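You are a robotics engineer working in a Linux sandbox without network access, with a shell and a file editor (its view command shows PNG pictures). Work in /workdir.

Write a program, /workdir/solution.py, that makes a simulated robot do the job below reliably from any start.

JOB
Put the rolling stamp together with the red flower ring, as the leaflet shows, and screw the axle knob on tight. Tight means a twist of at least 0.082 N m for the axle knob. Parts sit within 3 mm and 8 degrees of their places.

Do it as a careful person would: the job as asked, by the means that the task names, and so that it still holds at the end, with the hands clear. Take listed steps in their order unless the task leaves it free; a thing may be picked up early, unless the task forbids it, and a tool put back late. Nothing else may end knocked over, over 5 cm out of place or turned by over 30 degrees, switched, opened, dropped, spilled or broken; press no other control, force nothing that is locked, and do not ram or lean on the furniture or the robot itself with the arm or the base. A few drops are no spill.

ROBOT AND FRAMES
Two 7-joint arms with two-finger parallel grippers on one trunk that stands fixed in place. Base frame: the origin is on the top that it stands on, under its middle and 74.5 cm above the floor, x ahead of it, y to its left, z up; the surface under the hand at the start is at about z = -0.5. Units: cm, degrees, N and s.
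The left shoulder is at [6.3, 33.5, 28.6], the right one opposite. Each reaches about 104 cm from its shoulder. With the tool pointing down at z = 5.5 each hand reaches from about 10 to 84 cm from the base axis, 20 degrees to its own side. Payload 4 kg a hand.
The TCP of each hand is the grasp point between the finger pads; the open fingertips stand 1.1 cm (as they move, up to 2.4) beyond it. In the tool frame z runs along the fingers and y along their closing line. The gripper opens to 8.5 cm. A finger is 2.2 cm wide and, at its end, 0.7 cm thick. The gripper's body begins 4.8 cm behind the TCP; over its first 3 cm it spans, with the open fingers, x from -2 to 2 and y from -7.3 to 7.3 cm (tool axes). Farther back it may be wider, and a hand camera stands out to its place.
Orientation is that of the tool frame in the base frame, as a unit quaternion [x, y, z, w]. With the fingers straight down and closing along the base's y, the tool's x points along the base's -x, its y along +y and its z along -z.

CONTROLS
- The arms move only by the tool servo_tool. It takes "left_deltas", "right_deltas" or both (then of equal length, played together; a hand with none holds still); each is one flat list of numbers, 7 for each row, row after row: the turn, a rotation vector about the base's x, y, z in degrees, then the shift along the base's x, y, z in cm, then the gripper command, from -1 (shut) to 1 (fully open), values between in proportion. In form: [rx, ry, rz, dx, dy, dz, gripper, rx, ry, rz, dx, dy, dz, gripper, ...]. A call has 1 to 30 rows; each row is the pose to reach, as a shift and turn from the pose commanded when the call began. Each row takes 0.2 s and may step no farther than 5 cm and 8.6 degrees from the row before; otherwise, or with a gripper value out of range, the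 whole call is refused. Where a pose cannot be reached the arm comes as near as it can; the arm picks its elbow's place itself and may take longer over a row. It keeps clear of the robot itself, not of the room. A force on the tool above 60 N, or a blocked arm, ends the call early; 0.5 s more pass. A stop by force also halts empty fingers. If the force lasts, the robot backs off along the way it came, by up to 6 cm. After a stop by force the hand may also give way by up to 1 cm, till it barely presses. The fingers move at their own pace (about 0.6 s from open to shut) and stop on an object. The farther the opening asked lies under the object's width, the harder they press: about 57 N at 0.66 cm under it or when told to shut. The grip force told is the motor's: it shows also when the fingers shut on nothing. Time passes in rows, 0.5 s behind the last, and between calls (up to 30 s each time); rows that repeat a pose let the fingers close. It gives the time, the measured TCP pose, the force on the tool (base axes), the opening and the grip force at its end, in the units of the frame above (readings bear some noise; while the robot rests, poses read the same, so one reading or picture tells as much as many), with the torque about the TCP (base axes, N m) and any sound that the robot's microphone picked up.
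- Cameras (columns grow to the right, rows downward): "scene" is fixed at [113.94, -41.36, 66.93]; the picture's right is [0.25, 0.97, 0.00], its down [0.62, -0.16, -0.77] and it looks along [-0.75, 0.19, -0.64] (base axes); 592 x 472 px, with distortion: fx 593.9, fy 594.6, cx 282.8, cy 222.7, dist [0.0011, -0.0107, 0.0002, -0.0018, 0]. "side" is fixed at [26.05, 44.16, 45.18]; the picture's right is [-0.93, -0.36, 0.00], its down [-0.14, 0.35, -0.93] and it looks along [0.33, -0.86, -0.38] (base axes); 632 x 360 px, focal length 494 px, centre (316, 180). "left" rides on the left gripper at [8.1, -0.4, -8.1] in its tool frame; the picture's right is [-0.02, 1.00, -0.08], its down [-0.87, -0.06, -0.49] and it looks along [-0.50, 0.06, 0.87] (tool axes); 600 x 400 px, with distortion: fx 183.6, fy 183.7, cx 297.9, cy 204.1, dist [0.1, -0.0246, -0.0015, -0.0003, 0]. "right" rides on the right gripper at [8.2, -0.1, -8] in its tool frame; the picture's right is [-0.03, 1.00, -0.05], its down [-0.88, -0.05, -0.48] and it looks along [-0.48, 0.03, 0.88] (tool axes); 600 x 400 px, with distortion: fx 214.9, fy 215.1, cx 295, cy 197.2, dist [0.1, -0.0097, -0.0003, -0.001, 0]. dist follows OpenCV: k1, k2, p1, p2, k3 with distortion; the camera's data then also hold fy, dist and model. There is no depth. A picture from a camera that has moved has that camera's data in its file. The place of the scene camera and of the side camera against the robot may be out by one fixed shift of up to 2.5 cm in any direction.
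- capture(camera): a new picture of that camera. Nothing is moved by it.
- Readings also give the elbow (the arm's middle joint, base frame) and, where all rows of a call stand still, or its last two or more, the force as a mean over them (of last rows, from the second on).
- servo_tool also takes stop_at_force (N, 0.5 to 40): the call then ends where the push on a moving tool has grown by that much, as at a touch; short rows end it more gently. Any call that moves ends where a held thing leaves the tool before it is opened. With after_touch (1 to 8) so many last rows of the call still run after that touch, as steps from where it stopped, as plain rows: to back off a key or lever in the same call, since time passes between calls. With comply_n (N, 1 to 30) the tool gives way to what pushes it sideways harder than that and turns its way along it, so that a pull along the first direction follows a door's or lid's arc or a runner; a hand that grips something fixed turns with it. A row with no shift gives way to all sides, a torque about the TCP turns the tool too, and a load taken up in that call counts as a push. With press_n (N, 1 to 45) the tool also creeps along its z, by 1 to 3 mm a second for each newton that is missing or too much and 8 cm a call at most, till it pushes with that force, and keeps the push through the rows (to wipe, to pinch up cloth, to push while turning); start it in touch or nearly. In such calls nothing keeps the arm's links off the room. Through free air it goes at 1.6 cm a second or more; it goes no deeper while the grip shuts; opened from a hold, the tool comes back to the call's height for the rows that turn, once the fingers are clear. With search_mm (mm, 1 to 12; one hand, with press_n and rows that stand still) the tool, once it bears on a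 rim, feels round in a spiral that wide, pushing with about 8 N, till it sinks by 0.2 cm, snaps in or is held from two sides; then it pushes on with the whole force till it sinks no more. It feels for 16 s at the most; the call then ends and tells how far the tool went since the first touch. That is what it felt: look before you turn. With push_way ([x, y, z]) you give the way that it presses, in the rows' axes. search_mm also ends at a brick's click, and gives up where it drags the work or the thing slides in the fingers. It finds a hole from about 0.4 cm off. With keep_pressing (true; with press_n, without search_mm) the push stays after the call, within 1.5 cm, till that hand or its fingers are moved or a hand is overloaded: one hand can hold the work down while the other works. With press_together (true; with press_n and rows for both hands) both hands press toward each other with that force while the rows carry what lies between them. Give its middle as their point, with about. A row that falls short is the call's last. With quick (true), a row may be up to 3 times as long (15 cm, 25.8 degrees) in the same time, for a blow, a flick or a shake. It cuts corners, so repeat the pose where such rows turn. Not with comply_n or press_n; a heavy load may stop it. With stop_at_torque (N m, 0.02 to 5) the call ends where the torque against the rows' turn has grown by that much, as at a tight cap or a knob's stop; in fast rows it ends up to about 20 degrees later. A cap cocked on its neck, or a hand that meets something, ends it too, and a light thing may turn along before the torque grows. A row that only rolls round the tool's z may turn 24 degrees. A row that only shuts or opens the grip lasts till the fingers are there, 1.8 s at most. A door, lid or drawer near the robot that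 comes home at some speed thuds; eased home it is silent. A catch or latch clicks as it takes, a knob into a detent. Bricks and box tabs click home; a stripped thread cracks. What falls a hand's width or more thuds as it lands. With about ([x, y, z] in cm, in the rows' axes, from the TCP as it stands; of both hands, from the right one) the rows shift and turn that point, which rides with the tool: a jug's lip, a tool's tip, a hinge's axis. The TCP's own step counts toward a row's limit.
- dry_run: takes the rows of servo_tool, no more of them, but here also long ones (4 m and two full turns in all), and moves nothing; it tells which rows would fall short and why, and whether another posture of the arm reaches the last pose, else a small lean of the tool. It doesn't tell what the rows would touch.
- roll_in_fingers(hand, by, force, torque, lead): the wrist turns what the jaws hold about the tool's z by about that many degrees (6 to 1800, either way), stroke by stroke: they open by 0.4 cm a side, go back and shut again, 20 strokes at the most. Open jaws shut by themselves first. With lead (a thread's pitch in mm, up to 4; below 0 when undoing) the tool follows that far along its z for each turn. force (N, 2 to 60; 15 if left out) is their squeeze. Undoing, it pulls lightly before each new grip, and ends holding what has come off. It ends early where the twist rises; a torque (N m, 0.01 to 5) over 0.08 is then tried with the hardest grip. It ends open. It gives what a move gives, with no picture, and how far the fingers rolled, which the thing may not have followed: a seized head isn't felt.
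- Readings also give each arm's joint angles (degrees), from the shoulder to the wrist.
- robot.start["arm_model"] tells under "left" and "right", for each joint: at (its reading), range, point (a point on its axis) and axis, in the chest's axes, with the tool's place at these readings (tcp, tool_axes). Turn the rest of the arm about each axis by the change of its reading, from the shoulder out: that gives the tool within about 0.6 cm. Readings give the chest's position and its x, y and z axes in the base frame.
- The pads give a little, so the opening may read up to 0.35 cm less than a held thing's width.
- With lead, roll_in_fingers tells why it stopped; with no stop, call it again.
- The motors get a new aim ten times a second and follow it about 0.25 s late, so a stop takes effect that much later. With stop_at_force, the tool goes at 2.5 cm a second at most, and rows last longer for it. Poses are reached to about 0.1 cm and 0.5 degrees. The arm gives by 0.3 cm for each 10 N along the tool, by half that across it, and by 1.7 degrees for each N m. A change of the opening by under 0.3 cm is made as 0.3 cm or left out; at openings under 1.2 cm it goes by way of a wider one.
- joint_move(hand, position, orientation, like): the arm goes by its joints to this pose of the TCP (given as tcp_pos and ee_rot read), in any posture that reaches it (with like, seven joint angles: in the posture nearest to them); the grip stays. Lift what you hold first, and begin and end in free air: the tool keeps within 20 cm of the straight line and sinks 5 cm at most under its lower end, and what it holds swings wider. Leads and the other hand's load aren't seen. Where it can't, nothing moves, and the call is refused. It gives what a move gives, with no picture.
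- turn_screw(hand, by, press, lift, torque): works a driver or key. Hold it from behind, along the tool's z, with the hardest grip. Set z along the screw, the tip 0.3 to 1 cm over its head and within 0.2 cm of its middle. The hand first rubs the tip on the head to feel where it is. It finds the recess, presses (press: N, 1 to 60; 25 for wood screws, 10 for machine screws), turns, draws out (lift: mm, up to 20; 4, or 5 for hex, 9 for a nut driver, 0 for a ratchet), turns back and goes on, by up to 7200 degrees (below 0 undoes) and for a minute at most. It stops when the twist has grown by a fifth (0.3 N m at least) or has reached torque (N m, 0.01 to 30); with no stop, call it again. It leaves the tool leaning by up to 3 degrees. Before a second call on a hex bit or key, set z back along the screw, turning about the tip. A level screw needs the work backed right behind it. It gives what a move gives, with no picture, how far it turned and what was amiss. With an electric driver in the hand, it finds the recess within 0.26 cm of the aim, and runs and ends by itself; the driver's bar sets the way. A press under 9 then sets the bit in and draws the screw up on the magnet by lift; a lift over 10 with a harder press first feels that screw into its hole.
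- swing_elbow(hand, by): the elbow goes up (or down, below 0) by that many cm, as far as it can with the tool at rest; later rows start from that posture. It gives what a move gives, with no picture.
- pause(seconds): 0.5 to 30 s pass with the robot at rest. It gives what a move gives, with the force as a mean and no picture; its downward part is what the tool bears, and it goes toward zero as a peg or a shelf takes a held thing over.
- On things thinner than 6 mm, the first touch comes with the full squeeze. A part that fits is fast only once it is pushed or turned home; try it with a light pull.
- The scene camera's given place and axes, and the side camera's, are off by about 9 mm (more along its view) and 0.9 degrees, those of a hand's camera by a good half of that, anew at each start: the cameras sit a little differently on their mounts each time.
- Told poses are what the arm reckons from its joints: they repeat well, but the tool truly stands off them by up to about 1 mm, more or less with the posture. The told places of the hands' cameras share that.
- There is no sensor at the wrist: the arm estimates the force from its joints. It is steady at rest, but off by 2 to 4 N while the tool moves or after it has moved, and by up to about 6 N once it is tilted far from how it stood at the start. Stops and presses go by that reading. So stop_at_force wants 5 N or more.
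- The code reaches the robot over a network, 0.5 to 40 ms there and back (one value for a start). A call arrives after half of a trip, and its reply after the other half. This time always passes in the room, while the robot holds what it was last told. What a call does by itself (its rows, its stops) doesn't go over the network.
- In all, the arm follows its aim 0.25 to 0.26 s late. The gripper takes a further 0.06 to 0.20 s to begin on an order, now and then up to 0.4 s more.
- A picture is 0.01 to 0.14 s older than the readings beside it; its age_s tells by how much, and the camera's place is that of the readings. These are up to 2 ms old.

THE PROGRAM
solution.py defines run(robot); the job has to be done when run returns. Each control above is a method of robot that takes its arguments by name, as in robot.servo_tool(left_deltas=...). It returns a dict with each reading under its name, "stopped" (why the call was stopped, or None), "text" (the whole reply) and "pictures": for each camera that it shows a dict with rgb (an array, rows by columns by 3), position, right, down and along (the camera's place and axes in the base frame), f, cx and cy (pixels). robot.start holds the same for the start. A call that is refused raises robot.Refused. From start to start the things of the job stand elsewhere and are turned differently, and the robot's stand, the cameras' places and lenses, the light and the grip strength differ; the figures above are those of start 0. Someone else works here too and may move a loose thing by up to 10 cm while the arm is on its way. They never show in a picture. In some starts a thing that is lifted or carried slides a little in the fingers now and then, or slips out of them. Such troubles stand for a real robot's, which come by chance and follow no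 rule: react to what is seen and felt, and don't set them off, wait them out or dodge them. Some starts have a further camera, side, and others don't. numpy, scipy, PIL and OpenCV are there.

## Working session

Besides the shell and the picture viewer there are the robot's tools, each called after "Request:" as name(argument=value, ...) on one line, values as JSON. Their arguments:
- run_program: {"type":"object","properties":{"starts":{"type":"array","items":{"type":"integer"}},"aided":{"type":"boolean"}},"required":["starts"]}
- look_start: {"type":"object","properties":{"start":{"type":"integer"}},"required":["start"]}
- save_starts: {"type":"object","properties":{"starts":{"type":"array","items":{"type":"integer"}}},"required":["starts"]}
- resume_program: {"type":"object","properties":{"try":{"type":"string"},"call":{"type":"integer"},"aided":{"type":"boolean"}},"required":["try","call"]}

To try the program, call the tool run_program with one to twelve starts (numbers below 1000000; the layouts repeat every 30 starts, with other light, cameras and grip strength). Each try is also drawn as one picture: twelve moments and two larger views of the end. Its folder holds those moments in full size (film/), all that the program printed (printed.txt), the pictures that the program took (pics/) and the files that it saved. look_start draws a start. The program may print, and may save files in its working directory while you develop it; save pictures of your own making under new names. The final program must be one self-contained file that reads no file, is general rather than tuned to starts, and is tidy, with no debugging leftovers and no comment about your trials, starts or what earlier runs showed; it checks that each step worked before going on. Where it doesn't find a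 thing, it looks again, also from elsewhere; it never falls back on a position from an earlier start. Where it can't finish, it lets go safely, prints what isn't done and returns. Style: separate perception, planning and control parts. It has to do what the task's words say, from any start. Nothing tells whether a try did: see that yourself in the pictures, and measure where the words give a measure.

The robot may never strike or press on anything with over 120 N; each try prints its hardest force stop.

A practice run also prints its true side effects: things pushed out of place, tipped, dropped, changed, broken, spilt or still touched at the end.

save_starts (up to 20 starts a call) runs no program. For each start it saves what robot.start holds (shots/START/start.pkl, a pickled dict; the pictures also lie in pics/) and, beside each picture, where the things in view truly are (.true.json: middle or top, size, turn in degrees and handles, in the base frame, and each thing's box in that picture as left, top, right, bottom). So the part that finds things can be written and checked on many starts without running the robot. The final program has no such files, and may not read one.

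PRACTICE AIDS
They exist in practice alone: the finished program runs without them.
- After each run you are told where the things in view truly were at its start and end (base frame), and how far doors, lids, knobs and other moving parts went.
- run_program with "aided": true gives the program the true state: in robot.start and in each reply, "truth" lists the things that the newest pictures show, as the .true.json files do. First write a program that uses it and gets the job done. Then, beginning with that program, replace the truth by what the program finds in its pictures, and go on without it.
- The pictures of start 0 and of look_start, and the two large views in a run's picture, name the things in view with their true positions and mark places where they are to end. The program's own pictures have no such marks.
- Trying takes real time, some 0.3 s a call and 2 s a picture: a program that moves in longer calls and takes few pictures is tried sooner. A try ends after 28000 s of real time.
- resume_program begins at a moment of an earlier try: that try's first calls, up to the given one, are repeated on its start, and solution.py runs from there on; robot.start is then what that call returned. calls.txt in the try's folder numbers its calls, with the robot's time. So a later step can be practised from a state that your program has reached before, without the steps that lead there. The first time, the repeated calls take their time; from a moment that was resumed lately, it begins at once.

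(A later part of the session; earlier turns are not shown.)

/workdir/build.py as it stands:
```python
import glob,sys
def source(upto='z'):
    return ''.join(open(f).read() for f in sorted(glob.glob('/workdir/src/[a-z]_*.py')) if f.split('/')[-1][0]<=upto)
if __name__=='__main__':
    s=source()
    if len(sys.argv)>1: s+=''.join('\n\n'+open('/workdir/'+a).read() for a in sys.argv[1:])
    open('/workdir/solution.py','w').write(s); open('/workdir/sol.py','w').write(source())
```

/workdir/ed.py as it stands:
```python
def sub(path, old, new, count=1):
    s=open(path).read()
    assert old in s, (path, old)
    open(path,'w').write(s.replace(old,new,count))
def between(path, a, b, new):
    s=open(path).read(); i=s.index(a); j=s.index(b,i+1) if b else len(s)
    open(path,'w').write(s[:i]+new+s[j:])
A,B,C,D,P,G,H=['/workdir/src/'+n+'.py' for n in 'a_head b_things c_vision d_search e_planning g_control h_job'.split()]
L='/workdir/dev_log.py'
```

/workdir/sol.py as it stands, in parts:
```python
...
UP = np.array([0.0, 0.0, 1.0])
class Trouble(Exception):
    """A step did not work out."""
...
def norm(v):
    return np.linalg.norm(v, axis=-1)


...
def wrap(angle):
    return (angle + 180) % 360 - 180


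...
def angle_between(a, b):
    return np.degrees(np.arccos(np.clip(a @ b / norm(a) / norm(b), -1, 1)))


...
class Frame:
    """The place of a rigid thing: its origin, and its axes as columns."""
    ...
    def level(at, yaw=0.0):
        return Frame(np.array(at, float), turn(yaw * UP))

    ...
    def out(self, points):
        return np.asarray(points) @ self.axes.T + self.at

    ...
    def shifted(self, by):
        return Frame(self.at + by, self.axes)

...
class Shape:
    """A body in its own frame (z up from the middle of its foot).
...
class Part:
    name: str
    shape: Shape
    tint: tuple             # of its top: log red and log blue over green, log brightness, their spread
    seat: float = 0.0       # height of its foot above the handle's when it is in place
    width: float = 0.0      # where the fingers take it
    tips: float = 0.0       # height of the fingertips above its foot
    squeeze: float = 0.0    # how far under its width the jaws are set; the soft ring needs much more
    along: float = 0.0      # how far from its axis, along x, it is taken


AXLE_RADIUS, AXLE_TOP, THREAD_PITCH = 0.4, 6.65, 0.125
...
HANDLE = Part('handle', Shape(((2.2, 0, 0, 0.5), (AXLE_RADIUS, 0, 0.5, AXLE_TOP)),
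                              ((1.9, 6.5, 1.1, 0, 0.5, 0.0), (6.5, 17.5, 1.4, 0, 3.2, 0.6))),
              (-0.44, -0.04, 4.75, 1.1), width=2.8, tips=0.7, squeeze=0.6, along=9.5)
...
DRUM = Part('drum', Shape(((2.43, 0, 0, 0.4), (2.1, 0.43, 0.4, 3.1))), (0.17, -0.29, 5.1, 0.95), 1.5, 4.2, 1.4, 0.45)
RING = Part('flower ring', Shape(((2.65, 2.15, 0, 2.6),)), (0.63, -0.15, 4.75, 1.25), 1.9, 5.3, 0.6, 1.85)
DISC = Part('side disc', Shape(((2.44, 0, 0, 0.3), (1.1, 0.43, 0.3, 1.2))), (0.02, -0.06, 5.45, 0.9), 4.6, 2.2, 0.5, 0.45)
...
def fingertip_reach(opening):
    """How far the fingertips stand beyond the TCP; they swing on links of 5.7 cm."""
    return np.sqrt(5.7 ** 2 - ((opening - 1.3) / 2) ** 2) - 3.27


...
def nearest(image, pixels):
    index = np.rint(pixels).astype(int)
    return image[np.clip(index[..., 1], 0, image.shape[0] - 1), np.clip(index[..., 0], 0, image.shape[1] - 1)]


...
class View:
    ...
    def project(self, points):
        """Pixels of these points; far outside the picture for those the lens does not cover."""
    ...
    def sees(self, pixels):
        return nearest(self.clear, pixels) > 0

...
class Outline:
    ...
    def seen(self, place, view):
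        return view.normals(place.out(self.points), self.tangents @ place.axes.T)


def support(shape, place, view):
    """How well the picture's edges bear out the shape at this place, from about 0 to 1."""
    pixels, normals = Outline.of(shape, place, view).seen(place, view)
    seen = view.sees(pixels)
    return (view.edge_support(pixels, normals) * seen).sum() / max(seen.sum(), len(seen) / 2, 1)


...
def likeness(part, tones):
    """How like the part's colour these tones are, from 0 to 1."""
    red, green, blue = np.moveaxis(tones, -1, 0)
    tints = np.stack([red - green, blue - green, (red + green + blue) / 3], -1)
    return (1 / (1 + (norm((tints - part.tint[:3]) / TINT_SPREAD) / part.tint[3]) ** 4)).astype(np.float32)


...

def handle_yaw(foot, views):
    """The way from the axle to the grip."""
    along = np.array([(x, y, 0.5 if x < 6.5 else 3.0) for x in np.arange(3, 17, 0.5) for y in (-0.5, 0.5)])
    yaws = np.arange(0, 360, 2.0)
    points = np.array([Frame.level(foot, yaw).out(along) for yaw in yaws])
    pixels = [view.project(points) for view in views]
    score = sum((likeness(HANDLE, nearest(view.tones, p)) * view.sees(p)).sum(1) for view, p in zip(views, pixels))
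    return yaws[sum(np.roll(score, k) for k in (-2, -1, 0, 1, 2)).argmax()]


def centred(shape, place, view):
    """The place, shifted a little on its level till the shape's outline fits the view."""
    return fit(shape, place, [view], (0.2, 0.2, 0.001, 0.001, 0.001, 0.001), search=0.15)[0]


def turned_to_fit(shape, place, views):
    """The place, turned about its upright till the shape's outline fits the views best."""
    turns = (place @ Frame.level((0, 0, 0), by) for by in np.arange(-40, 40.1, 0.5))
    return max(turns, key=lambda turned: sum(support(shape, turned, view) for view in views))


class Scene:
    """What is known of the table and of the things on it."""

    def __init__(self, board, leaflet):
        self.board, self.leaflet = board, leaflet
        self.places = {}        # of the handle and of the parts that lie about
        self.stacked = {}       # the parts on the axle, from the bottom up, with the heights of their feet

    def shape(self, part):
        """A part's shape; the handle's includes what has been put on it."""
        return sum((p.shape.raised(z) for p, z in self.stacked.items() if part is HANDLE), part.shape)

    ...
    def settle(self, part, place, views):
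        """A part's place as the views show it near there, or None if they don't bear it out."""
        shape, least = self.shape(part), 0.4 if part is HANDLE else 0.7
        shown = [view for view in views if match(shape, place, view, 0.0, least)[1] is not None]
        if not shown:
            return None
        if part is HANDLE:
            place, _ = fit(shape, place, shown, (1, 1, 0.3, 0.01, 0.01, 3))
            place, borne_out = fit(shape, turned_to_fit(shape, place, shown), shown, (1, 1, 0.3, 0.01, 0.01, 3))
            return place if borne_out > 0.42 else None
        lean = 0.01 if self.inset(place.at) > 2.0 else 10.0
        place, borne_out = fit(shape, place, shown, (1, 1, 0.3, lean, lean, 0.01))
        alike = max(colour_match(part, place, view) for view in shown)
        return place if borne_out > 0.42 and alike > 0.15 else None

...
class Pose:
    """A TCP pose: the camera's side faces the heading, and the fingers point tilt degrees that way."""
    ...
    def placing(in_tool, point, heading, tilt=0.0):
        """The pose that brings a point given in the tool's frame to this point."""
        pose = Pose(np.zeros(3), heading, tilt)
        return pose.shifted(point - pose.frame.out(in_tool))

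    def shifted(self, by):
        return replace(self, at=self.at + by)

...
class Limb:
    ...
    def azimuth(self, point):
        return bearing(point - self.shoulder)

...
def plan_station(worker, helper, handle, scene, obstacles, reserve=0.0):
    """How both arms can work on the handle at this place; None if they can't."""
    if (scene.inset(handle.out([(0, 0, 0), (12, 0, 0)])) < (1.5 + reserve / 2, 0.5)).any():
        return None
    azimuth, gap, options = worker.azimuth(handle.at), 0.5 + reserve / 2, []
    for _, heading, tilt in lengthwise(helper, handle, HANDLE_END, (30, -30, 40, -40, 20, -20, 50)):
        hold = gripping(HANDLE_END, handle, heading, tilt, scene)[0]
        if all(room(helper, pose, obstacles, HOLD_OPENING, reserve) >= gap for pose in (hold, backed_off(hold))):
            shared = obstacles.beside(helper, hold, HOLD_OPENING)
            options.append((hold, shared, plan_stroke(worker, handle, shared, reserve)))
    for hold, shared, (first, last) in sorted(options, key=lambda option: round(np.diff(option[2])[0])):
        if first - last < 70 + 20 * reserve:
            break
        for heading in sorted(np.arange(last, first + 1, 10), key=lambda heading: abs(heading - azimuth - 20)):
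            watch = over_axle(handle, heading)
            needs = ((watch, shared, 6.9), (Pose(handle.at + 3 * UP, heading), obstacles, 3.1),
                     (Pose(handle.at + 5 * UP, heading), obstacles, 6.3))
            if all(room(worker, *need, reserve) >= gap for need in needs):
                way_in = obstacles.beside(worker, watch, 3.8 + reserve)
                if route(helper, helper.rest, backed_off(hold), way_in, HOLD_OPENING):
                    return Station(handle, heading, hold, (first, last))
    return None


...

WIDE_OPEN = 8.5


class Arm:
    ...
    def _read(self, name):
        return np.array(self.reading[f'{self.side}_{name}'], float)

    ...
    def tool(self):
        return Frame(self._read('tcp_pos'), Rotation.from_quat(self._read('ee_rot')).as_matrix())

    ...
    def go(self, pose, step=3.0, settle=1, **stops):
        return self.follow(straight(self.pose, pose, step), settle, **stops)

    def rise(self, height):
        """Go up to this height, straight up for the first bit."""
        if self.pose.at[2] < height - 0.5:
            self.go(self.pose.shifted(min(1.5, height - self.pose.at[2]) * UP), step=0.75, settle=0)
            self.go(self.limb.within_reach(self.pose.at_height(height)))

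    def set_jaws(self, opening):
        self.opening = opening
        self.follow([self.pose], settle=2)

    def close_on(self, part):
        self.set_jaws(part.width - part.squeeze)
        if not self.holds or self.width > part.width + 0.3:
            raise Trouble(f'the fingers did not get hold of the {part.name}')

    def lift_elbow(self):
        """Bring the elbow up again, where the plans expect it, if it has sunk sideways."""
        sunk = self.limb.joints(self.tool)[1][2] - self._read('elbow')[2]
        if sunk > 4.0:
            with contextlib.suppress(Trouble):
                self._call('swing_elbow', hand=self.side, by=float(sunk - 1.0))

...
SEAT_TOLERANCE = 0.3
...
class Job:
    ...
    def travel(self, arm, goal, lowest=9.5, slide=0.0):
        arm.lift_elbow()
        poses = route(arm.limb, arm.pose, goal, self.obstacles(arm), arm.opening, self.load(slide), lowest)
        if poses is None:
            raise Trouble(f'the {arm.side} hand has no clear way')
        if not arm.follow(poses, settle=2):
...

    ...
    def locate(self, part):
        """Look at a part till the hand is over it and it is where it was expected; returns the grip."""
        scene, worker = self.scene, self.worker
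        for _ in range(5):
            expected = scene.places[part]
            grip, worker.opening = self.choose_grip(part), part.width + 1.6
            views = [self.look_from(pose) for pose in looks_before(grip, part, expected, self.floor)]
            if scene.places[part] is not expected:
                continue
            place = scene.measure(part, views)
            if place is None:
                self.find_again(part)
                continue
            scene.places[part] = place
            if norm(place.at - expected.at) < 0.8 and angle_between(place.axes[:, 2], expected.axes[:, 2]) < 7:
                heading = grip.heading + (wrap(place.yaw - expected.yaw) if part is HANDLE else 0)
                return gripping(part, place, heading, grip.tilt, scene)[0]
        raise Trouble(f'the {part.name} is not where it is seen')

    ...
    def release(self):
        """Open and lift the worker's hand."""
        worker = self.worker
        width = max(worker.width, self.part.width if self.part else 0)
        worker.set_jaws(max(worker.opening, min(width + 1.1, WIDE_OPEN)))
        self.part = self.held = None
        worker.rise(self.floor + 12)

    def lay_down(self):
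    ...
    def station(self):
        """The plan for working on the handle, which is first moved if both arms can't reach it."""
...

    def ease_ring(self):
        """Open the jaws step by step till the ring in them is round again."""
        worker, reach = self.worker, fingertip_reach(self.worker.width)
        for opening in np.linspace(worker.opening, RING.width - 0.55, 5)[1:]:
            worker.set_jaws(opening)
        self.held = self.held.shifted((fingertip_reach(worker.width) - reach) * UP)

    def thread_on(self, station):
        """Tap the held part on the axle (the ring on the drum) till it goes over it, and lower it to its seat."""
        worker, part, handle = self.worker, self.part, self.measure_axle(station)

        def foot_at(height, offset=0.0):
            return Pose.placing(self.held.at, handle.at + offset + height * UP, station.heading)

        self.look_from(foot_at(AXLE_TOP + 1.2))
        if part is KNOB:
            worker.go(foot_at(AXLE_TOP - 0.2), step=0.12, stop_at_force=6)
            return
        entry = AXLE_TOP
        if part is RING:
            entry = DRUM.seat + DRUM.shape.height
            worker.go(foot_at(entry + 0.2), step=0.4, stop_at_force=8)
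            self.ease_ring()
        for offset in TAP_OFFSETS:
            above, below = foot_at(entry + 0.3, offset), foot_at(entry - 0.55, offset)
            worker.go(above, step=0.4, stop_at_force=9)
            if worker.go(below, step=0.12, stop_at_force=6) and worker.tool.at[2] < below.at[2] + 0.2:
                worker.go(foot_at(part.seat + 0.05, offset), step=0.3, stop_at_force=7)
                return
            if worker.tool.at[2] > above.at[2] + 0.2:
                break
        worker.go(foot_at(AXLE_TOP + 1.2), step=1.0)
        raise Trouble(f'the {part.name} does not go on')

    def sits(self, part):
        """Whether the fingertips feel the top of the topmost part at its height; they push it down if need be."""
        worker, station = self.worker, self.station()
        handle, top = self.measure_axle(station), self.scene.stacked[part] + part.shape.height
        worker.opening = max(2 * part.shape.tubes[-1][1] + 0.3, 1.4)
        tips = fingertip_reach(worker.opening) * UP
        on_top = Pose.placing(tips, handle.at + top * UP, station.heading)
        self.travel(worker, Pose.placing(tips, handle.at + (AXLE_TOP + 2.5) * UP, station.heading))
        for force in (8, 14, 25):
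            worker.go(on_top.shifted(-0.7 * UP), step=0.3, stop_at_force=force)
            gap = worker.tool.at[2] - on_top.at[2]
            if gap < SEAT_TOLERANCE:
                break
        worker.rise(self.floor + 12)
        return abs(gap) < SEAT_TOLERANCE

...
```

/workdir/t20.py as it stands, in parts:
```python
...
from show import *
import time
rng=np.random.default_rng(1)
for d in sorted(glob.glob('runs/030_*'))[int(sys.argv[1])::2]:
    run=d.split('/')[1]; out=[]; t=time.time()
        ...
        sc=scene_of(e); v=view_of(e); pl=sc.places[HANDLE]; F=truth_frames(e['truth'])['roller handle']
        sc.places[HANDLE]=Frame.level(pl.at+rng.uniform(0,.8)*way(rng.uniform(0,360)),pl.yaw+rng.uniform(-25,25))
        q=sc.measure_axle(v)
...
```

View /workdir/v/a.png

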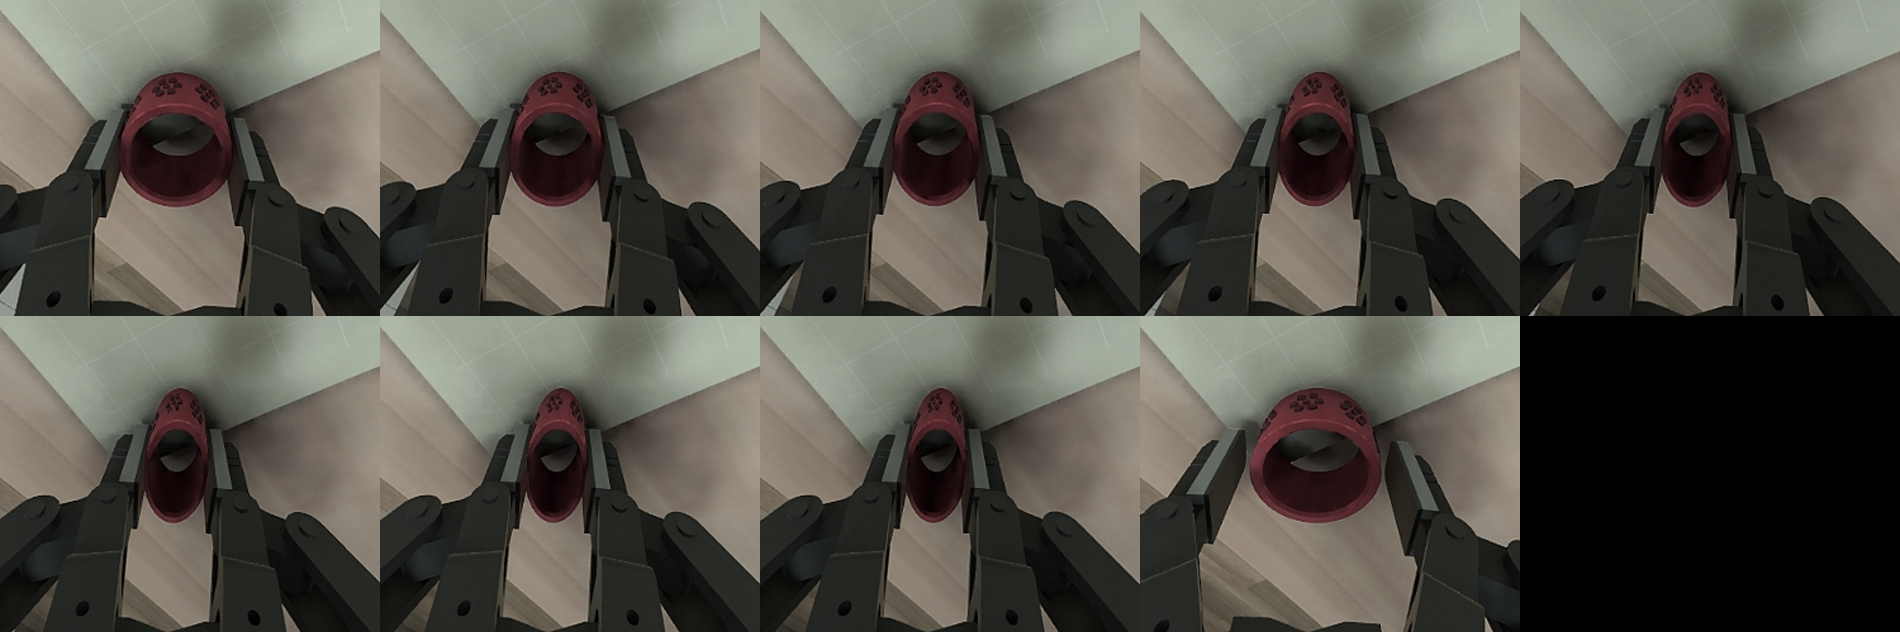

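```bash
cd /workdir && export OMP_NUM_THREADS=1 && python - <<'E'
from ed import *
# ring grip
sub(B,"    squeeze: float = 0.0    # how far under its width the jaws are set; the soft ring needs much more\n",
 "    squeeze: float = 0.0    # how far under its width the jaws are set\n    give: float = 0.0       # how much farther they may have to go, if it is soft\n")
sub(B,"1.9, 5.3, 0.6, 1.85)","1.9, 5.3, 0.6, 0.95, give=2.25)")
between(G,"    def close_on(","    def lift_elbow",'''    def close_on(self, part):
        """Close the jaws on a part; on a soft one step by step, till they press firmly."""
        for squeeze in part.squeeze + np.arange(0, part.give + 0.1, 0.45):
            self.set_jaws(part.width - squeeze)
            if self._read('gripper_force') > FIRM_GRIP:
                break
        if not self.holds or self.width > part.width + 0.3:
            raise Trouble(f'the fingers did not get hold of the {part.name}')

''')
sub(G,"WIDE_OPEN = 8.5\n","WIDE_OPEN = 8.5\nFIRM_GRIP = 5.0\n")
between(H,"    def ease_ring(","    def thread_on",'''    def ease_ring(self, pose):
        """Lower the squashed ring to a pose, and open the jaws step by step till it is round again."""
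        worker, reach = self.worker, fingertip_reach(self.worker.width)
        worker.go(pose, step=0.4, stop_at_force=8)
        for opening in np.arange(RING.width - 0.55, worker.opening + 0.1, -0.4)[::-1]:
            worker.set_jaws(opening)
        self.held = self.held.shifted((fingertip_reach(worker.width) - reach) * UP)

''')
sub(H,"""            worker.go(foot_at(entry + 0.2), step=0.4, stop_at_force=8)
            self.ease_ring()
""","""            self.ease_ring(foot_at(entry + 0.2))
""")
# yaw
sub(C,"def support(shape, place, view):","def support(shape, place, view, least=0.5):")
sub(C,"max(seen.sum(), len(seen) / 2, 1)","max(seen.sum(), least * len(seen), 1)")
between(D,"def handle_yaw(","def centred(",'''def grip_colour(handle, view):
    """How much of the handle's colour a view shows along its grip at this place, from 0 to 1."""
    along = [(x, y, 0.5 if x < 6.5 else 3.0) for x in np.arange(3, 17, 0.5) for y in (-0.5, 0.5)]
    pixels = view.project(handle.out(along))
    return (likeness(HANDLE, nearest(view.tones, pixels)) * view.sees(pixels)).mean()


def handle_yaw(foot, views):
    """The way from the axle to the grip, roughly."""
    yaws = np.arange(0, 360, 2.0)
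    score = [sum(grip_colour(Frame.level(foot, yaw), view) for view in views) for yaw in yaws]
    return yaws[sum(np.roll(score, k) for k in (-2, -1, 0, 1, 2)).argmax()]


def turned_to_fit(handle, views):
    """The handle's place, turned about its axle to where the views show its grip, if they do."""
    grip = Shape(bars=HANDLE.shape.bars[1:])
    turns = [Frame.level(handle.at, handle.yaw + by) for by in np.arange(-45, 45.1, 0.5)]
    score = [sum(support(grip, place, view, 1.0) * grip_colour(place, view) for view in views) for place in turns]
    return turns[np.argmax(score)] if max(score) > 0.15 else handle


''')
between(D,"def turned_to_fit(shape","class Scene:","")
sub(D,"turned_to_fit(shape, place, shown)","turned_to_fit(place, shown)")
sub(P,"""        for heading in sorted(np.arange(last, first + 1, 10), key=lambda heading: abs(heading - azimuth - 20)):
""","""        for heading in sorted(np.arange(last, first + 1, 10), key=awkwardness):
""")
sub(P,"""    azimuth, gap, options = worker.azimuth(handle.at), 0.5 + reserve / 2, []
""","""
    def awkwardness(heading):
        \"\"\"From across the handle, the camera sees all of its grip.\"\"\"
        askew = abs(abs(wrap(heading - handle.yaw)) - 100)
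        return abs(heading - worker.azimuth(handle.at) - 20) + 3 * max(askew - 30, 0)

    gap, options = 0.5 + reserve / 2, []
""")
sub(H,"""            if norm(place.at - expected.at) < 0.8 and angle_between(place.axes[:, 2], expected.axes[:, 2]) < 7:
""","""            ends = (0, 0, 0), (part.along, 0, 0)
            if (norm(place.out(ends) - expected.out(ends)).max() < 0.8
                    and angle_between(place.axes[:, 2], expected.axes[:, 2]) < 7):
""")
between(H,"        for force in (8, 14, 25):","        worker.rise(self.floor + 12)\n        return abs(gap)",'''        for force in (8, 14, 8, 25, 8):
            worker.go(clear, step=1.5)
            worker.go(on_top.shifted(-0.7 * UP), step=0.3, stop_at_force=force)
            gap = worker.tool.at[2] - on_top.at[2]
            if gap < SEAT_TOLERANCE and force == 8:
                break
''')
sub(H,"""        self.travel(worker, Pose.placing(tips, handle.at + (AXLE_TOP + 2.5) * UP, station.heading))
""","""        clear = on_top.shifted((AXLE_TOP + 2.5 - top) * UP)
        self.travel(worker, clear)
""")
E
python build.py dev_log.py; sed -i "s/runs\/030_\*/runs\/031_*/; s/pl.yaw+rng.uniform(-25,25)/F.yaw+rng.uniform(-25,25)*(rng.random()<.5)/" t20.py; (python t20.py 0 > o0.txt 2>&1 &  python t20.py 1 > o1.txt 2>&1; wait); cat o0.txt o1.txt | sed 's/\/0\.[0-9]*//g'; (python t7.py 0 > o0.txt 2>&1 &  python t7.py 1 > o1.txt 2>&1; wait); cat o0.txt o1.txt | cut -c1-110
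```

```text
031_start70 0.3 12.6 0.2 -8.9 -10.7 -0.1 2.3 0.0 -0.4 -0.2 6.1 -0.4 -0.7 -17.6 0.4s
031_start80 17.4 -0.3 0.0 -13.3 1.1 0.1 13.7 17.3 6.9 -8.1 0.6 -0.5 0.1 -13.9 0.4s
031_start84 0.4 0.4 0.5 0.7 0.4 0.5 0.3 0.7 0.6 0.3 0.4 1.0 0.1 -0.3 0.4s
031_start86 -0.3 0.3 -0.3 -2.1 -1.6 -0.2 -0.2 -1.9 -0.0 -0.2 -2.0 0.5 -0.0 -1.2 0.4s
031_start88 0.1 0.1 0.1 0.4 0.2 0.3 0.4 0.3 0.4 0.3 0.3 0.5 0.5 -0.0 0.4s
031_start91 -0.5 -0.6 -0.6 -0.5 0.0 -0.2 -0.1 -0.1 -0.2 -0.2 -0.2 -0.9 -0.9 -0.9 0.4s
031_start79 -0.1 15.6 -0.0 -8.2 -15.0 -0.0 -0.4 -1.2 -1.0 -1.5 5.9 -0.9 -0.9 0.3s
031_start83 0.2 0.2 0.2 -0.4 -0.4 -0.2 -0.1 -0.2 -0.3 0.2 0.2 -0.2 -0.2 0.4 0.4s
031_start85 -0.2 -0.3 -0.2 -0.1 -0.1 -0.1 0.0 -0.0 -0.4 -0.3 0.1 -0.1 -0.0 0.5 0.4s
031_start87 0.2 13.5 -0.0 -0.3 -0.4 26.2 0.1 0.4 0.5 0.7 0.6 -0.1 -2.6 -2.9 0.4s
031_start89 -0.4 0.1 0.2 0.3 0.0 -0.1 0.2 0.3 0.3 0.2 0.4 0.4 -0.1 0.1 0.4s
031_start93 -0.5 -0.4 -0.4 -0.2 -0.1 -0.3 -0.1 -0.3 -0.2 0.2 -0.0 -0.7 -0.7 -0.5 0.4s
0 r  stroke 150 0 0 0 -10 0 0.4s
2 l move 8 cm -15 deg (tilt 0) stroke 150 0 0 -10 -30 0 0.7s
4 l  stroke 150 0 -20 0 0 -10 0.5s
6 l move 10 cm -135 deg (tilt 0) stroke 150 0 -20 0 0 0 1.3s
8 r move 13 cm 0 deg (tilt 10) stroke 150 0 0 0 0 0 0.6s
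10 r move 2 cm 15 deg (tilt 0) stroke 150 0 0 0 0 10 1.1s
12 l  stroke 150 0 0 -20 0 -20 0.5s
14 l  stroke 150 0 0 0 -10 -20 0.5s
16 r move 12 cm -30 deg (tilt 10) stroke 150 0 0 0 -20 0 0.7s
18 l move 4 cm -120 deg (tilt 0) stroke 150 0 0 0 0 0 1.3s
20 r move 4 cm 30 deg (tilt 0) stroke 150 0 0 10 -10 0 1.1s
22 r  stroke 150 0 10 0 0 0 0.5s
24 r move 16 cm -15 deg (tilt 0) stroke 150 10 20 0 0 0 1.9s
26 l move 1 cm -90 deg (tilt 0) stroke 150 0 0 30 0 10 2.0s
28 l move 2 cm 45 deg (tilt 0) stroke 150 0 0 0 0 -20 0.6s
1 r move 1 cm -150 deg (tilt 0) stroke 150 -10 30 0 0 0 5.8s
3 l  stroke 150 0 0 -30 -20 -20 0.5s
5 r  stroke 150 10 0 0 0 0 0.5s
7 l move 6 cm -75 deg (tilt 0) stroke 150 10 0 0 0 0 3.2s
9 l  stroke 150 0 0 0 0 0 0.4s
11 r move 6 cm -30 deg (tilt 0) stroke 150 30 0 0 0 20 3.0s
13 l move 17 cm 30 deg (tilt -10) stroke 150 0 0 0 -20 0 0.9s
15 l move 12 cm -180 deg (tilt -10) stroke 150 20 0 0 0 0 2.4s
Traceback (most recent call last):
  File "/workdir/t7.py", line 53, in <module>
    for s in range(int(sys.argv[1]),30,2): print(s,check(world(s)),flush=True)
                                                         ~~~~~^^^
  File "/workdir/t7.py", line 21, in world
    sc=Scene(F['project board'],F['rolling stamp leaflet']); sc.places={NAMES[n]:f for n,f in F.items() if n i
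             ~^^^^^^^^^^^^^^^^^
KeyError: 'project board'
```

```bash
cd /workdir && export OMP_NUM_THREADS=1 && cat t7.py lay.py
```

```text
from dbg import *
from show import load
import time, lay, sys, os
class R: pass
def truths():
    if os.path.exists('truths.pkl'): return pickle.load(open('truths.pkl','rb'))
    A={}
    for s in range(30):
        T={}
        for k in (s,s+30):
            try: T={**lay.truth(k),**T}
            except Exception: pass
        A[s]=T
    for name,L in list(logs())+[(d,load(d)[:10]) for d in os.listdir('runs') if d[:3] in('025','028')]:
        s=int(name.split('start')[1])%30
        for e in L: A[s]={**e.get('truth',{}),**A[s]}
    pickle.dump(A,open('truths.pkl','wb')); return A
A=truths()
def world(s):
    F=truth_frames(A[s]); r=R(); r.start=lay.start(s)
    sc=Scene(F['project board'],F['rolling stamp leaflet']); sc.places={NAMES[n]:f for n,f in F.items() if n in NAMES}
    j=Job(r); j.scene=sc; j.leaflet_doubt=1.5
    j.worker,j.helper=sorted((j.worker,j.helper),key=lambda a:a.limb.distance(sc.board.at))
    j.helper.pose=j.helper.limb.rest=plan_rest(j.helper.limb,sc); j.worker.pose=j.worker.limb.rest
    return j
def check(j):
    sc,w,o=j.scene,j.worker,j.helper; t=time.time()
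    st=plan_station(w.limb,o.limb,sc.places[HANDLE],sc,j.still_things(HANDLE)); msg=''
    if st is None:
        r=plan_relocation(w.limb,o.limb,sc,j.still_things(HANDLE))
        if r is None: return 'NO STATION %.0fs'%(time.time()-t)
        old=sc.places[HANDLE]
        try: g=j.choose_grip(HANDLE)
        except Trouble: return 'NO HANDLE GRIP'
        j.part,j.held=HANDLE,g.frame.inverse()@sc.places.pop(HANDLE); put=carried_to(w.limb,j.held,g,r[1])
        if not route(w.limb,g,put.shifted(3*UP),j.obstacles(w),2.2,j.load(SLIDE),put.at[2]-j.floor+4): msg+='NO CARRY '
        j.part=None
        sc.places[HANDLE]=r[1]; msg+='move %.0f cm %.0f deg (tilt %d)'%(norm(r[1].at-old.at),wrap(r[1].yaw-old.yaw),r[0].tilt)
        st=plan_station(w.limb,o.limb,sc.places[HANDLE],sc,j.still_things(HANDLE))
    msg+=' stroke %.0f'%(st.stroke[0]-st.stroke[1]); G=[]; w.pose=watch=over_axle(st.handle,st.heading)
    if not route(w.limb,watch,Pose(st.handle.at+10*UP,st.heading),j.obstacles(w),4): msg+=' NOWATCH'
    for part in ASSEMBLY_ORDER:
        try:
            g=j.choose_grip(part); txt='%d'%g.tilt; j.part,j.held=part,g.frame.inverse()@sc.places.pop(part)
            if g.tilt:
                p=plan_lay_down(w.limb,part,j.held,sc,j.obstacles(w))
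                txt+='NOLAY' if not p else '' if route(w.limb,g,p.shifted(3*UP),j.obstacles(w),part.width,j.load(SLIDE),p.at[2]-j.floor+4) else 'NOLAYROUTE'
            elif not route(w.limb,g,watch,j.obstacles(w),part.width,j.load(),j.held.at[2]+4): txt+='NOROUTE'
        except Trouble: txt='NONE(%.0f)'%w.limb.distance(sc.places.pop(part).at)
        G.append(txt); j.part=None
    return '%s %s %s %.1fs'%(w.side[0],msg,' '.join(G),time.time()-t)
if __name__=='__main__':
    for s in range(int(sys.argv[1]),30,2): print(s,check(world(s)),flush=True)
import json, glob, numpy as np, pickle
def truth(s):
    T={}
    for f in glob.glob(f'/workdir/shots/{s}/pics/*.true.json'):
        for t in json.load(open(f))['things']: T[t['name']]=t
    return T
def start(s): return pickle.load(open(f'/workdir/shots/{s}/start.pkl','rb'))
```

```bash
cd /workdir && export OMP_NUM_THREADS=1 && rm truths.pkl && sed -i "s/in('025','028')/in('025','028','030')/; s/msg+=' stroke %.0f'%(st.stroke\[0\]-st.stroke\[1\])/msg+=' stroke %.0f off %.0f |'%(st.stroke[0]-st.stroke[1],wrap(st.heading-st.handle.yaw))/" t7.py && python -c "import t7" && (python t7.py 0 > o0.txt 2>&1 &  python t7.py 1 > o1.txt 2>&1; wait); cat o0.txt o1.txt | grep -c NO;  cat o0.txt o1.txt | grep -o "off [-0-9]*" | tr '\n' ' '; df -h /workdir | tail -1; du -sh runs
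```

```text
0
off -80 off 102 off 132 off 125 off -127 off -70 off 122 off 129 off -73 off 129 off -76 off -116 off -127 off 77 off 126 off -131 off 125 off -128 off 73 off 127 off -129 off 132 off 133 off 123 off 72 off -77 off 126 off -131 off 73 off 107 /dev/vda        252G  5.6G   76G   7% /
4.0G	runs
```

Request:
run_program(starts=[79,89,90,92,94,96,97,98,99,100,101,102], aided=true)

```text
start 79: the program ran to its end; ended at 541 s after 286 calls; force stops 0; side effects: none; picture: runs/033_start79/film.png
truly, at the start (base frame, cm): roller handle middle [40.4, 22.1, 3.4], turned -31.0 degrees; spacer middle [54.9, 9.3, 0.6], turned -73.0 degrees; roller drum middle [20.7, 28.0, 1.6], turned 122.0 degrees; flower ring middle [65.3, 23.8, 1.4], turned 58.0 degrees; side disc middle [22.2, 9.3, 0.7], turned 150.0 degrees; axle knob middle [68.9, 16.8, 0.7], turned 127.0 degrees; rolling stamp leaflet middle [36.9, -11.5, 12.6], turned 170.0 degrees; project board middle [47.6, 19.3, -0.3], turned 178.0 degrees; dot ring middle [64.4, 11.8, 1.4], turned 178.0 degrees
truly, at the end (base frame, cm): roller handle middle [40.4, 22.0, 3.4], turned -31.0 degrees; spacer middle [33.9, 26.0, 1.1], turned 3.0 degrees; roller drum middle [33.9, 26.0, 3.1], turned -168.0 degrees; flower ring middle [33.9, 26.0, 3.3], turned 106.0 degrees; side disc middle [33.9, 25.9, 5.3], turned -27.0 degrees; axle knob middle [33.9, 25.9, 6.6], turned 167.0 degrees; rolling stamp leaflet middle [36.9, -11.5, 12.6], turned 170.0 degrees; project board middle [47.6, 19.3, -0.3], turned 178.0 degrees
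the left hand did not arrive (stopped in row 7 (left hand): the held thing left the tool; the commanded pose is now the measured one); trying again
the side disc is not on the axle; trying again
The stamp is put together and its axle knob is tight.
calls 286 pics 54 clock 541.3 real 1033

start 89: the program ran to its end; ended at 679 s after 377 calls; force stops 0; side effects: none; picture: runs/033_start89/film.png
truly, at the start (base frame, cm): roller handle middle [47.2, 12.8, 3.8], turned 151.0 degrees; spacer middle [64.1, 3.6, 1.0], turned -172.0 degrees; roller drum middle [82.5, 13.8, 2.0], turned -172.0 degrees; flower ring middle [34.3, 27.4, 1.8], turned 110.0 degrees; side disc middle [51.2, 25.9, 1.1], turned 69.0 degrees; axle knob middle [67.8, 26.6, 1.1], turned 89.0 degrees; rolling stamp leaflet middle [52.1, -16.6, 13.0], turned -170.0 degrees; project board middle [59.6, 14.8, 0.1], turned 173.0 degrees; dot ring middle [75.6, 5.7, 1.8], turned 173.0 degrees
truly, at the end (base frame, cm): roller handle middle [47.4, 12.4, 3.8], turned 153.0 degrees; spacer middle [54.2, 8.9, 1.5], turned 106.0 degrees; roller drum middle [54.2, 8.9, 3.5], turned 121.0 degrees; flower ring middle [54.2, 8.9, 3.7], turned 56.0 degrees; side disc middle [54.2, 8.9, 5.7], turned -14.0 degrees; axle knob middle [54.2, 9.0, 7.0], turned 3.0 degrees; rolling stamp leaflet middle [52.1, -16.6, 13.0], turned -170.0 degrees
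the left hand did not arrive (stopped in row 4 (left hand): the held thing left the tool; the commanded pose is now the measured one); trying again
the left hand did not arrive (stopped in row 5 (left hand): the held thing left the tool; the commanded pose is now the measured one); trying again
the spacer is not on the axle; trying again
the left hand did not arrive (stopped in row 5 (left hand): the held thing left the tool; the commanded pose is now the measured one); trying again
the spacer is not on the axle; trying again
the flower ring has slid in the fingers; trying again
The stamp is put together and its axle knob is tight.
calls 377 pics 74 clock 678.8 real 1292

start 90: the program ran to its end; ended at 544 s after 287 calls; force stops 0; side effects: none; picture: runs/033_start90/film.png
truly, at the start (base frame, cm): roller handle middle [52.4, -22.4, 3.5], turned 109.0 degrees; spacer middle [66.9, -46.3, 0.7], turned 84.0 degrees; roller drum middle [34.6, -14.4, 1.7], turned -53.0 degrees; flower ring middle [42.9, -33.2, 1.5], turned -170.0 degrees; side disc middle [25.9, -19.9, 0.8], turned 165.0 degrees; axle knob middle [67.2, -32.6, 0.8], turned -97.0 degrees; rolling stamp leaflet middle [33.9, -54.2, 12.7], turned 137.0 degrees; dot ring middle [57.4, -48.9, 1.5], turned 130.0 degrees; project board middle [51.9, -31.3, -0.2], turned 130.0 degrees
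truly, at the end (base frame, cm): roller handle middle [52.4, -22.7, 3.5], turned 110.0 degrees; spacer middle [55.0, -29.9, 1.2], turned 133.0 degrees; roller drum middle [55.0, -29.8, 3.2], turned -59.0 degrees; flower ring middle [55.0, -29.8, 3.4], turned -148.0 degrees; side disc middle [55.0, -29.8, 5.4], turned 166.0 degrees; axle knob middle [55.0, -29.8, 6.7], turned -70.0 degrees; rolling stamp leaflet middle [33.9, -54.2, 12.7], turned 137.0 degrees; dot ring middle [57.5, -48.9, 1.5], turned 130.0 degrees; project board middle [51.9, -31.3, -0.2], turned 130.0 degrees
the right hand did not arrive (stopped in row 4 (right hand): the held thing left the tool; the commanded pose is now the measured one); trying again
the spacer is not on the axle; trying again
The stamp is put together and its axle knob is tight.
calls 287 pics 54 clock 543.9 real 1154

start 92: the program ran to its end; ended at 558 s after 297 calls; force stops 0; side effects: none; picture: runs/033_start92/film.png
truly, at the start (base frame, cm): roller handle middle [40.0, 46.3, 3.5], turned -48.0 degrees; spacer middle [53.7, 35.8, 0.7], turned 134.0 degrees; roller drum middle [59.9, 54.4, 1.7], turned 37.0 degrees; flower ring middle [27.8, 36.7, 1.5], turned -20.0 degrees; side disc middle [21.3, 34.0, 0.8], turned 119.0 degrees; axle knob middle [53.6, 51.6, 0.8], turned 36.0 degrees; project board middle [49.2, 42.1, -0.2], turned -139.0 degrees; dot ring middle [66.6, 48.0, 1.5], turned -139.0 degrees; rolling stamp leaflet middle [72.7, 20.7, 12.7], turned -151.0 degrees
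truly, at the end (base frame, cm): roller handle middle [39.5, 36.6, 3.5], turned -69.0 degrees; spacer middle [36.8, 43.8, 1.2], turned 172.0 degrees; roller drum middle [36.8, 43.8, 3.2], turned 53.0 degrees; flower ring middle [36.7, 43.7, 3.4], turned -36.0 degrees; side disc middle [36.8, 43.7, 5.4], turned 172.0 degrees; axle knob middle [36.8, 43.8, 6.7], turned 54.0 degrees; project board middle [49.1, 42.1, -0.2], turned -139.0 degrees; dot ring middle [66.6, 48.0, 1.5], turned -139.0 degrees
The stamp is put together and its axle knob is tight.
calls 297 pics 55 clock 558.5 real 1238

start 94: the program ran to its end; ended at 520 s after 272 calls; force stops 0; side effects: none; picture: runs/033_start94/film.png
truly, at the start (base frame, cm): roller handle middle [48.3, 15.3, 3.5], turned -176.0 degrees; spacer middle [53.3, 23.3, 0.6], turned 145.0 degrees; roller drum middle [21.9, 28.4, 1.7], turned 31.0 degrees; flower ring middle [68.6, 26.9, 1.4], turned -12.0 degrees; side disc middle [25.9, 12.1, 0.7], turned 44.0 degrees; axle knob middle [23.1, 16.9, 0.8], turned -38.0 degrees; rolling stamp leaflet middle [51.7, -4.0, 12.7], turned -174.0 degrees; project board middle [44.6, 24.8, -0.2], turned -169.0 degrees; dot ring middle [62.6, 21.3, 1.4], turned -169.0 degrees
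truly, at the end (base frame, cm): roller handle middle [48.3, 14.9, 3.5], turned -175.0 degrees; spacer middle [55.9, 15.5, 1.1], turned 106.0 degrees; roller drum middle [55.9, 15.6, 3.2], turned 3.0 degrees; flower ring middle [55.9, 15.5, 3.3], turned -48.0 degrees; side disc middle [55.9, 15.5, 5.3], turned 97.0 degrees; axle knob middle [55.9, 15.6, 6.7], turned -34.0 degrees; rolling stamp leaflet middle [51.7, -4.0, 12.7], turned -174.0 degrees; project board middle [44.6, 24.8, -0.2], turned -169.0 degrees
The stamp is put together and its axle knob is tight.
calls 272 pics 50 clock 519.8 real 1103

start 96: the program ran to its end; ended at 532 s after 284 calls; force stops 0; side effects: none; picture: runs/033_start96/film.png
truly, at the start (base frame, cm): roller handle middle [43.9, 51.3, 3.5], turned 40.0 degrees; spacer middle [61.5, 63.4, 0.7], turned -74.0 degrees; roller drum middle [20.5, 44.6, 1.8], turned 108.0 degrees; flower ring middle [30.2, 53.7, 1.5], turned -52.0 degrees; side disc middle [34.0, 32.6, 0.8], turned -53.0 degrees; axle knob middle [51.3, 42.8, 0.9], turned 28.0 degrees; project board middle [41.3, 49.1, -0.1], turned -143.0 degrees; rolling stamp leaflet middle [45.3, 17.9, 12.8], turned -139.0 degrees; dot ring middle [59.1, 53.9, 1.5], turned -143.0 degrees
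truly, at the end (base frame, cm): roller handle middle [38.2, 48.5, 3.5], turned -97.0 degrees; spacer middle [39.2, 56.0, 1.2], turned -74.0 degrees; roller drum middle [39.2, 56.0, 3.3], turned 98.0 degrees; flower ring middle [39.2, 56.1, 3.4], turned -64.0 degrees; side disc middle [39.2, 56.0, 5.4], turned 23.0 degrees; axle knob middle [39.2, 56.0, 6.7], turned 45.0 degrees; project board middle [41.3, 49.1, -0.1], turned -143.0 degrees; rolling stamp leaflet middle [45.3, 17.9, 12.8], turned -139.0 degrees; dot ring middle [59.1, 53.9, 1.5], turned -143.0 degrees
The stamp is put together and its axle knob is tight.
calls 284 pics 54 clock 532.1 real 1094

start 97: the program ran to its end; ended at 536 s after 283 calls; force stops 0; side effects: none; picture: runs/033_start97/film.png
truly, at the start (base frame, cm): roller handle middle [52.0, 30.1, 3.6], turned 21.0 degrees; spacer middle [79.0, 21.2, 0.1], turned 81.0 degrees; roller drum middle [30.1, 22.7, 1.8], turned 10.0 degrees; flower ring middle [51.3, 39.4, 1.6], turned 116.0 degrees; side disc middle [32.5, 14.1, 0.9], turned 170.0 degrees; axle knob middle [67.3, 37.8, 0.9], turned 178.0 degrees; rolling stamp leaflet middle [59.2, -1.7, 12.8], turned -165.0 degrees; project board middle [51.8, 31.2, -0.1], turned -161.0 degrees
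truly, at the end (base frame, cm): roller handle middle [47.0, 26.3, 3.6], turned -54.0 degrees; spacer middle [42.5, 32.5, 1.3], turned 101.0 degrees; roller drum middle [42.5, 32.5, 3.3], turned 112.0 degrees; flower ring middle [42.5, 32.5, 3.5], turned 120.0 degrees; side disc middle [42.5, 32.5, 5.5], turned -136.0 degrees; axle knob middle [42.5, 32.5, 6.8], turned -174.0 degrees; rolling stamp leaflet middle [59.2, -1.7, 12.8], turned -165.0 degrees; project board middle [51.8, 31.2, -0.1], turned -161.0 degrees
The stamp is put together and its axle knob is tight.
calls 283 pics 49 clock 536.4 real 1156

start 98: the program ran to its end; ended at 540 s after 278 calls; force stops 0; side effects: none; picture: runs/033_start98/film.png
truly, at the start (base frame, cm): roller handle middle [79.3, -29.4, 3.5], turned 153.0 degrees; spacer middle [45.9, -32.3, 0.7], turned 49.0 degrees; roller drum middle [74.0, -42.5, 1.7], turned 10.0 degrees; flower ring middle [56.3, -11.2, 1.5], turned 159.0 degrees; side disc middle [49.6, -21.4, 0.8], turned -139.0 degrees; axle knob middle [34.3, -10.4, 0.8], turned 91.0 degrees; rolling stamp leaflet middle [41.3, -51.4, 12.8], turned 134.0 degrees; project board middle [54.8, -25.2, -0.2], turned 142.0 degrees; dot ring middle [63.8, -41.3, 1.5], turned 142.0 degrees
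truly, at the end (base frame, cm): roller handle middle [67.1, -27.7, 3.5], turned 150.0 degrees; spacer middle [73.8, -31.5, 1.2], turned 86.0 degrees; roller drum middle [73.8, -31.4, 3.2], turned 44.0 degrees; flower ring middle [73.8, -31.5, 3.4], turned 161.0 degrees; side disc middle [73.8, -31.5, 5.4], turned -128.0 degrees; axle knob middle [73.7, -31.5, 6.7], turned 78.0 degrees; rolling stamp leaflet middle [41.3, -51.4, 12.8], turned 134.0 degrees; project board middle [54.8, -25.2, -0.2], turned 142.0 degrees; dot ring middle [63.8, -41.3, 1.5], turned 142.0 degrees
The stamp is put together and its axle knob is tight.
calls 278 pics 48 clock 539.7 real 1190

start 99: the program ran to its end; ended at 700 s after 373 calls; force stops 0; side effects: none; picture: runs/033_start99/film.png
truly, at the start (base frame, cm): roller handle middle [51.2, 24.1, 3.7], turned -147.0 degrees; spacer middle [65.7, 26.5, 0.9], turned 113.0 degrees; roller drum middle [71.4, 36.0, 1.9], turned -125.0 degrees; flower ring middle [34.1, 29.6, 1.7], turned 38.0 degrees; side disc middle [54.1, 10.7, 1.0], turned 56.0 degrees; axle knob middle [51.0, 32.9, 1.0], turned 131.0 degrees; rolling stamp leaflet middle [53.8, -5.0, 13.0], turned -174.0 degrees; project board middle [54.3, 22.2, 0.0], turned -172.0 degrees
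truly, at the end (base frame, cm): roller handle middle [60.2, 26.0, 3.7], turned -118.0 degrees; spacer middle [63.8, 32.7, 1.4], turned 120.0 degrees; roller drum middle [63.8, 32.7, 3.4], turned -127.0 degrees; flower ring middle [63.8, 32.6, 3.6], turned 93.0 degrees; side disc middle [63.8, 32.7, 5.6], turned 87.0 degrees; axle knob middle [63.8, 32.7, 6.9], turned 140.0 degrees; rolling stamp leaflet middle [53.8, -5.0, 13.0], turned -174.0 degrees
the handle has been moved; trying again
The stamp is put together and its axle knob is tight.
calls 373 pics 56 clock 700.0 real 1608

start 100: the program ran to its end; ended at 519 s after 274 calls; force stops 0; side effects: none; picture: runs/033_start100/film.png
truly, at the start (base frame, cm): roller handle middle [46.0, -15.2, 3.3], turned 22.0 degrees; spacer middle [65.6, -30.6, 0.5], turned 28.0 degrees; roller drum middle [65.1, -20.9, 1.5], turned -79.0 degrees; flower ring middle [45.2, -34.1, 1.3], turned -94.0 degrees; side disc middle [30.6, -22.3, 0.6], turned 168.0 degrees; axle knob middle [71.2, -37.7, 0.6], turned 122.0 degrees; rolling stamp leaflet middle [32.3, -48.9, 12.6], turned 133.0 degrees; dot ring middle [62.1, -43.5, 1.3], turned 140.0 degrees; project board middle [53.5, -27.2, -0.4], turned 140.0 degrees
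truly, at the end (base frame, cm): roller handle middle [44.6, -15.7, 3.3], turned 35.0 degrees; spacer middle [38.4, -20.0, 1.0], turned 123.0 degrees; roller drum middle [38.3, -20.1, 3.0], turned -124.0 degrees; flower ring middle [38.4, -20.1, 3.2], turned -127.0 degrees; side disc middle [38.4, -20.0, 5.2], turned 172.0 degrees; axle knob middle [38.4, -20.1, 6.5], turned 95.0 degrees; rolling stamp leaflet middle [32.3, -48.9, 12.6], turned 133.0 degrees; dot ring middle [62.1, -43.5, 1.3], turned 140.0 degrees; project board middle [53.6, -27.2, -0.4], turned 140.0 degrees
The stamp is put together and its axle knob is tight.
calls 274 pics 49 clock 518.5 real 1108

start 101: the program ran to its end; ended at 650 s after 355 calls; force stops 0; side effects: none; picture: runs/033_start101/film.png
truly, at the start (base frame, cm): roller handle middle [60.6, -5.8, 3.8], turned -132.0 degrees; spacer middle [85.8, -18.7, 1.0], turned 36.0 degrees; roller drum middle [67.1, -22.1, 2.0], turned 153.0 degrees; flower ring middle [48.5, 2.5, 1.8], turned 110.0 degrees; side disc middle [43.6, -3.9, 1.1], turned -137.0 degrees; axle knob middle [82.8, -16.2, 1.1], turned -141.0 degrees; rolling stamp leaflet middle [41.8, -40.7, 13.0], turned 150.0 degrees; dot ring middle [75.1, -34.7, 1.8], turned 142.0 degrees; project board middle [66.0, -18.7, 0.1], turned 142.0 degrees
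truly, at the end (base frame, cm): roller handle middle [58.0, -8.6, 3.8], turned -163.0 degrees; spacer middle [65.4, -6.3, 1.5], turned 125.0 degrees; roller drum middle [65.4, -6.3, 3.5], turned -140.0 degrees; flower ring middle [65.4, -6.3, 3.7], turned 139.0 degrees; side disc middle [65.4, -6.4, 5.7], turned -109.0 degrees; axle knob middle [65.3, -6.3, 7.0], turned -147.0 degrees; rolling stamp leaflet middle [41.8, -40.7, 13.0], turned 150.0 degrees
the right hand did not arrive (stopped in row 4 (right hand): the held thing left the tool; the commanded pose is now the measured one); trying again
the drum is not on the axle; trying again
the side disc has slid in the fingers; trying again
The stamp is put together and its axle knob is tight.
calls 355 pics 64 clock 649.9 real 1363

start 102: the program ran to its end; ended at 525 s after 277 calls; force stops 0; side effects: none; picture: runs/033_start102/film.png
truly, at the start (base frame, cm): roller handle middle [44.2, 20.8, 3.9], turned -114.0 degrees; spacer middle [53.3, 25.0, 1.1], turned 77.0 degrees; roller drum middle [64.9, 29.6, 2.1], turned -15.0 degrees; flower ring middle [17.0, 21.9, 1.9], turned 84.0 degrees; side disc middle [35.0, 9.3, 1.2], turned 93.0 degrees; axle knob middle [26.7, 29.5, 1.2], turned -75.0 degrees; rolling stamp leaflet middle [36.4, -12.8, 13.1], turned -169.0 degrees; project board middle [41.6, 18.3, 0.2], turned 178.0 degrees; dot ring middle [58.3, 10.7, 1.9], turned 178.0 degrees
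truly, at the end (base frame, cm): roller handle middle [44.2, 20.8, 3.9], turned -114.0 degrees; spacer middle [47.4, 27.8, 1.6], turned 93.0 degrees; roller drum middle [47.4, 27.8, 3.6], turned -4.0 degrees; flower ring middle [47.4, 27.8, 3.8], turned 132.0 degrees; side disc middle [47.4, 27.8, 5.8], turned 140.0 degrees; axle knob middle [47.4, 27.8, 7.1], turned -59.0 degrees; rolling stamp leaflet middle [36.4, -12.8, 13.1], turned -169.0 degrees; project board middle [41.6, 18.3, 0.2], turned 178.0 degrees
The stamp is put together and its axle knob is tight.
calls 277 pics 50 clock 525.1 real 1089
```

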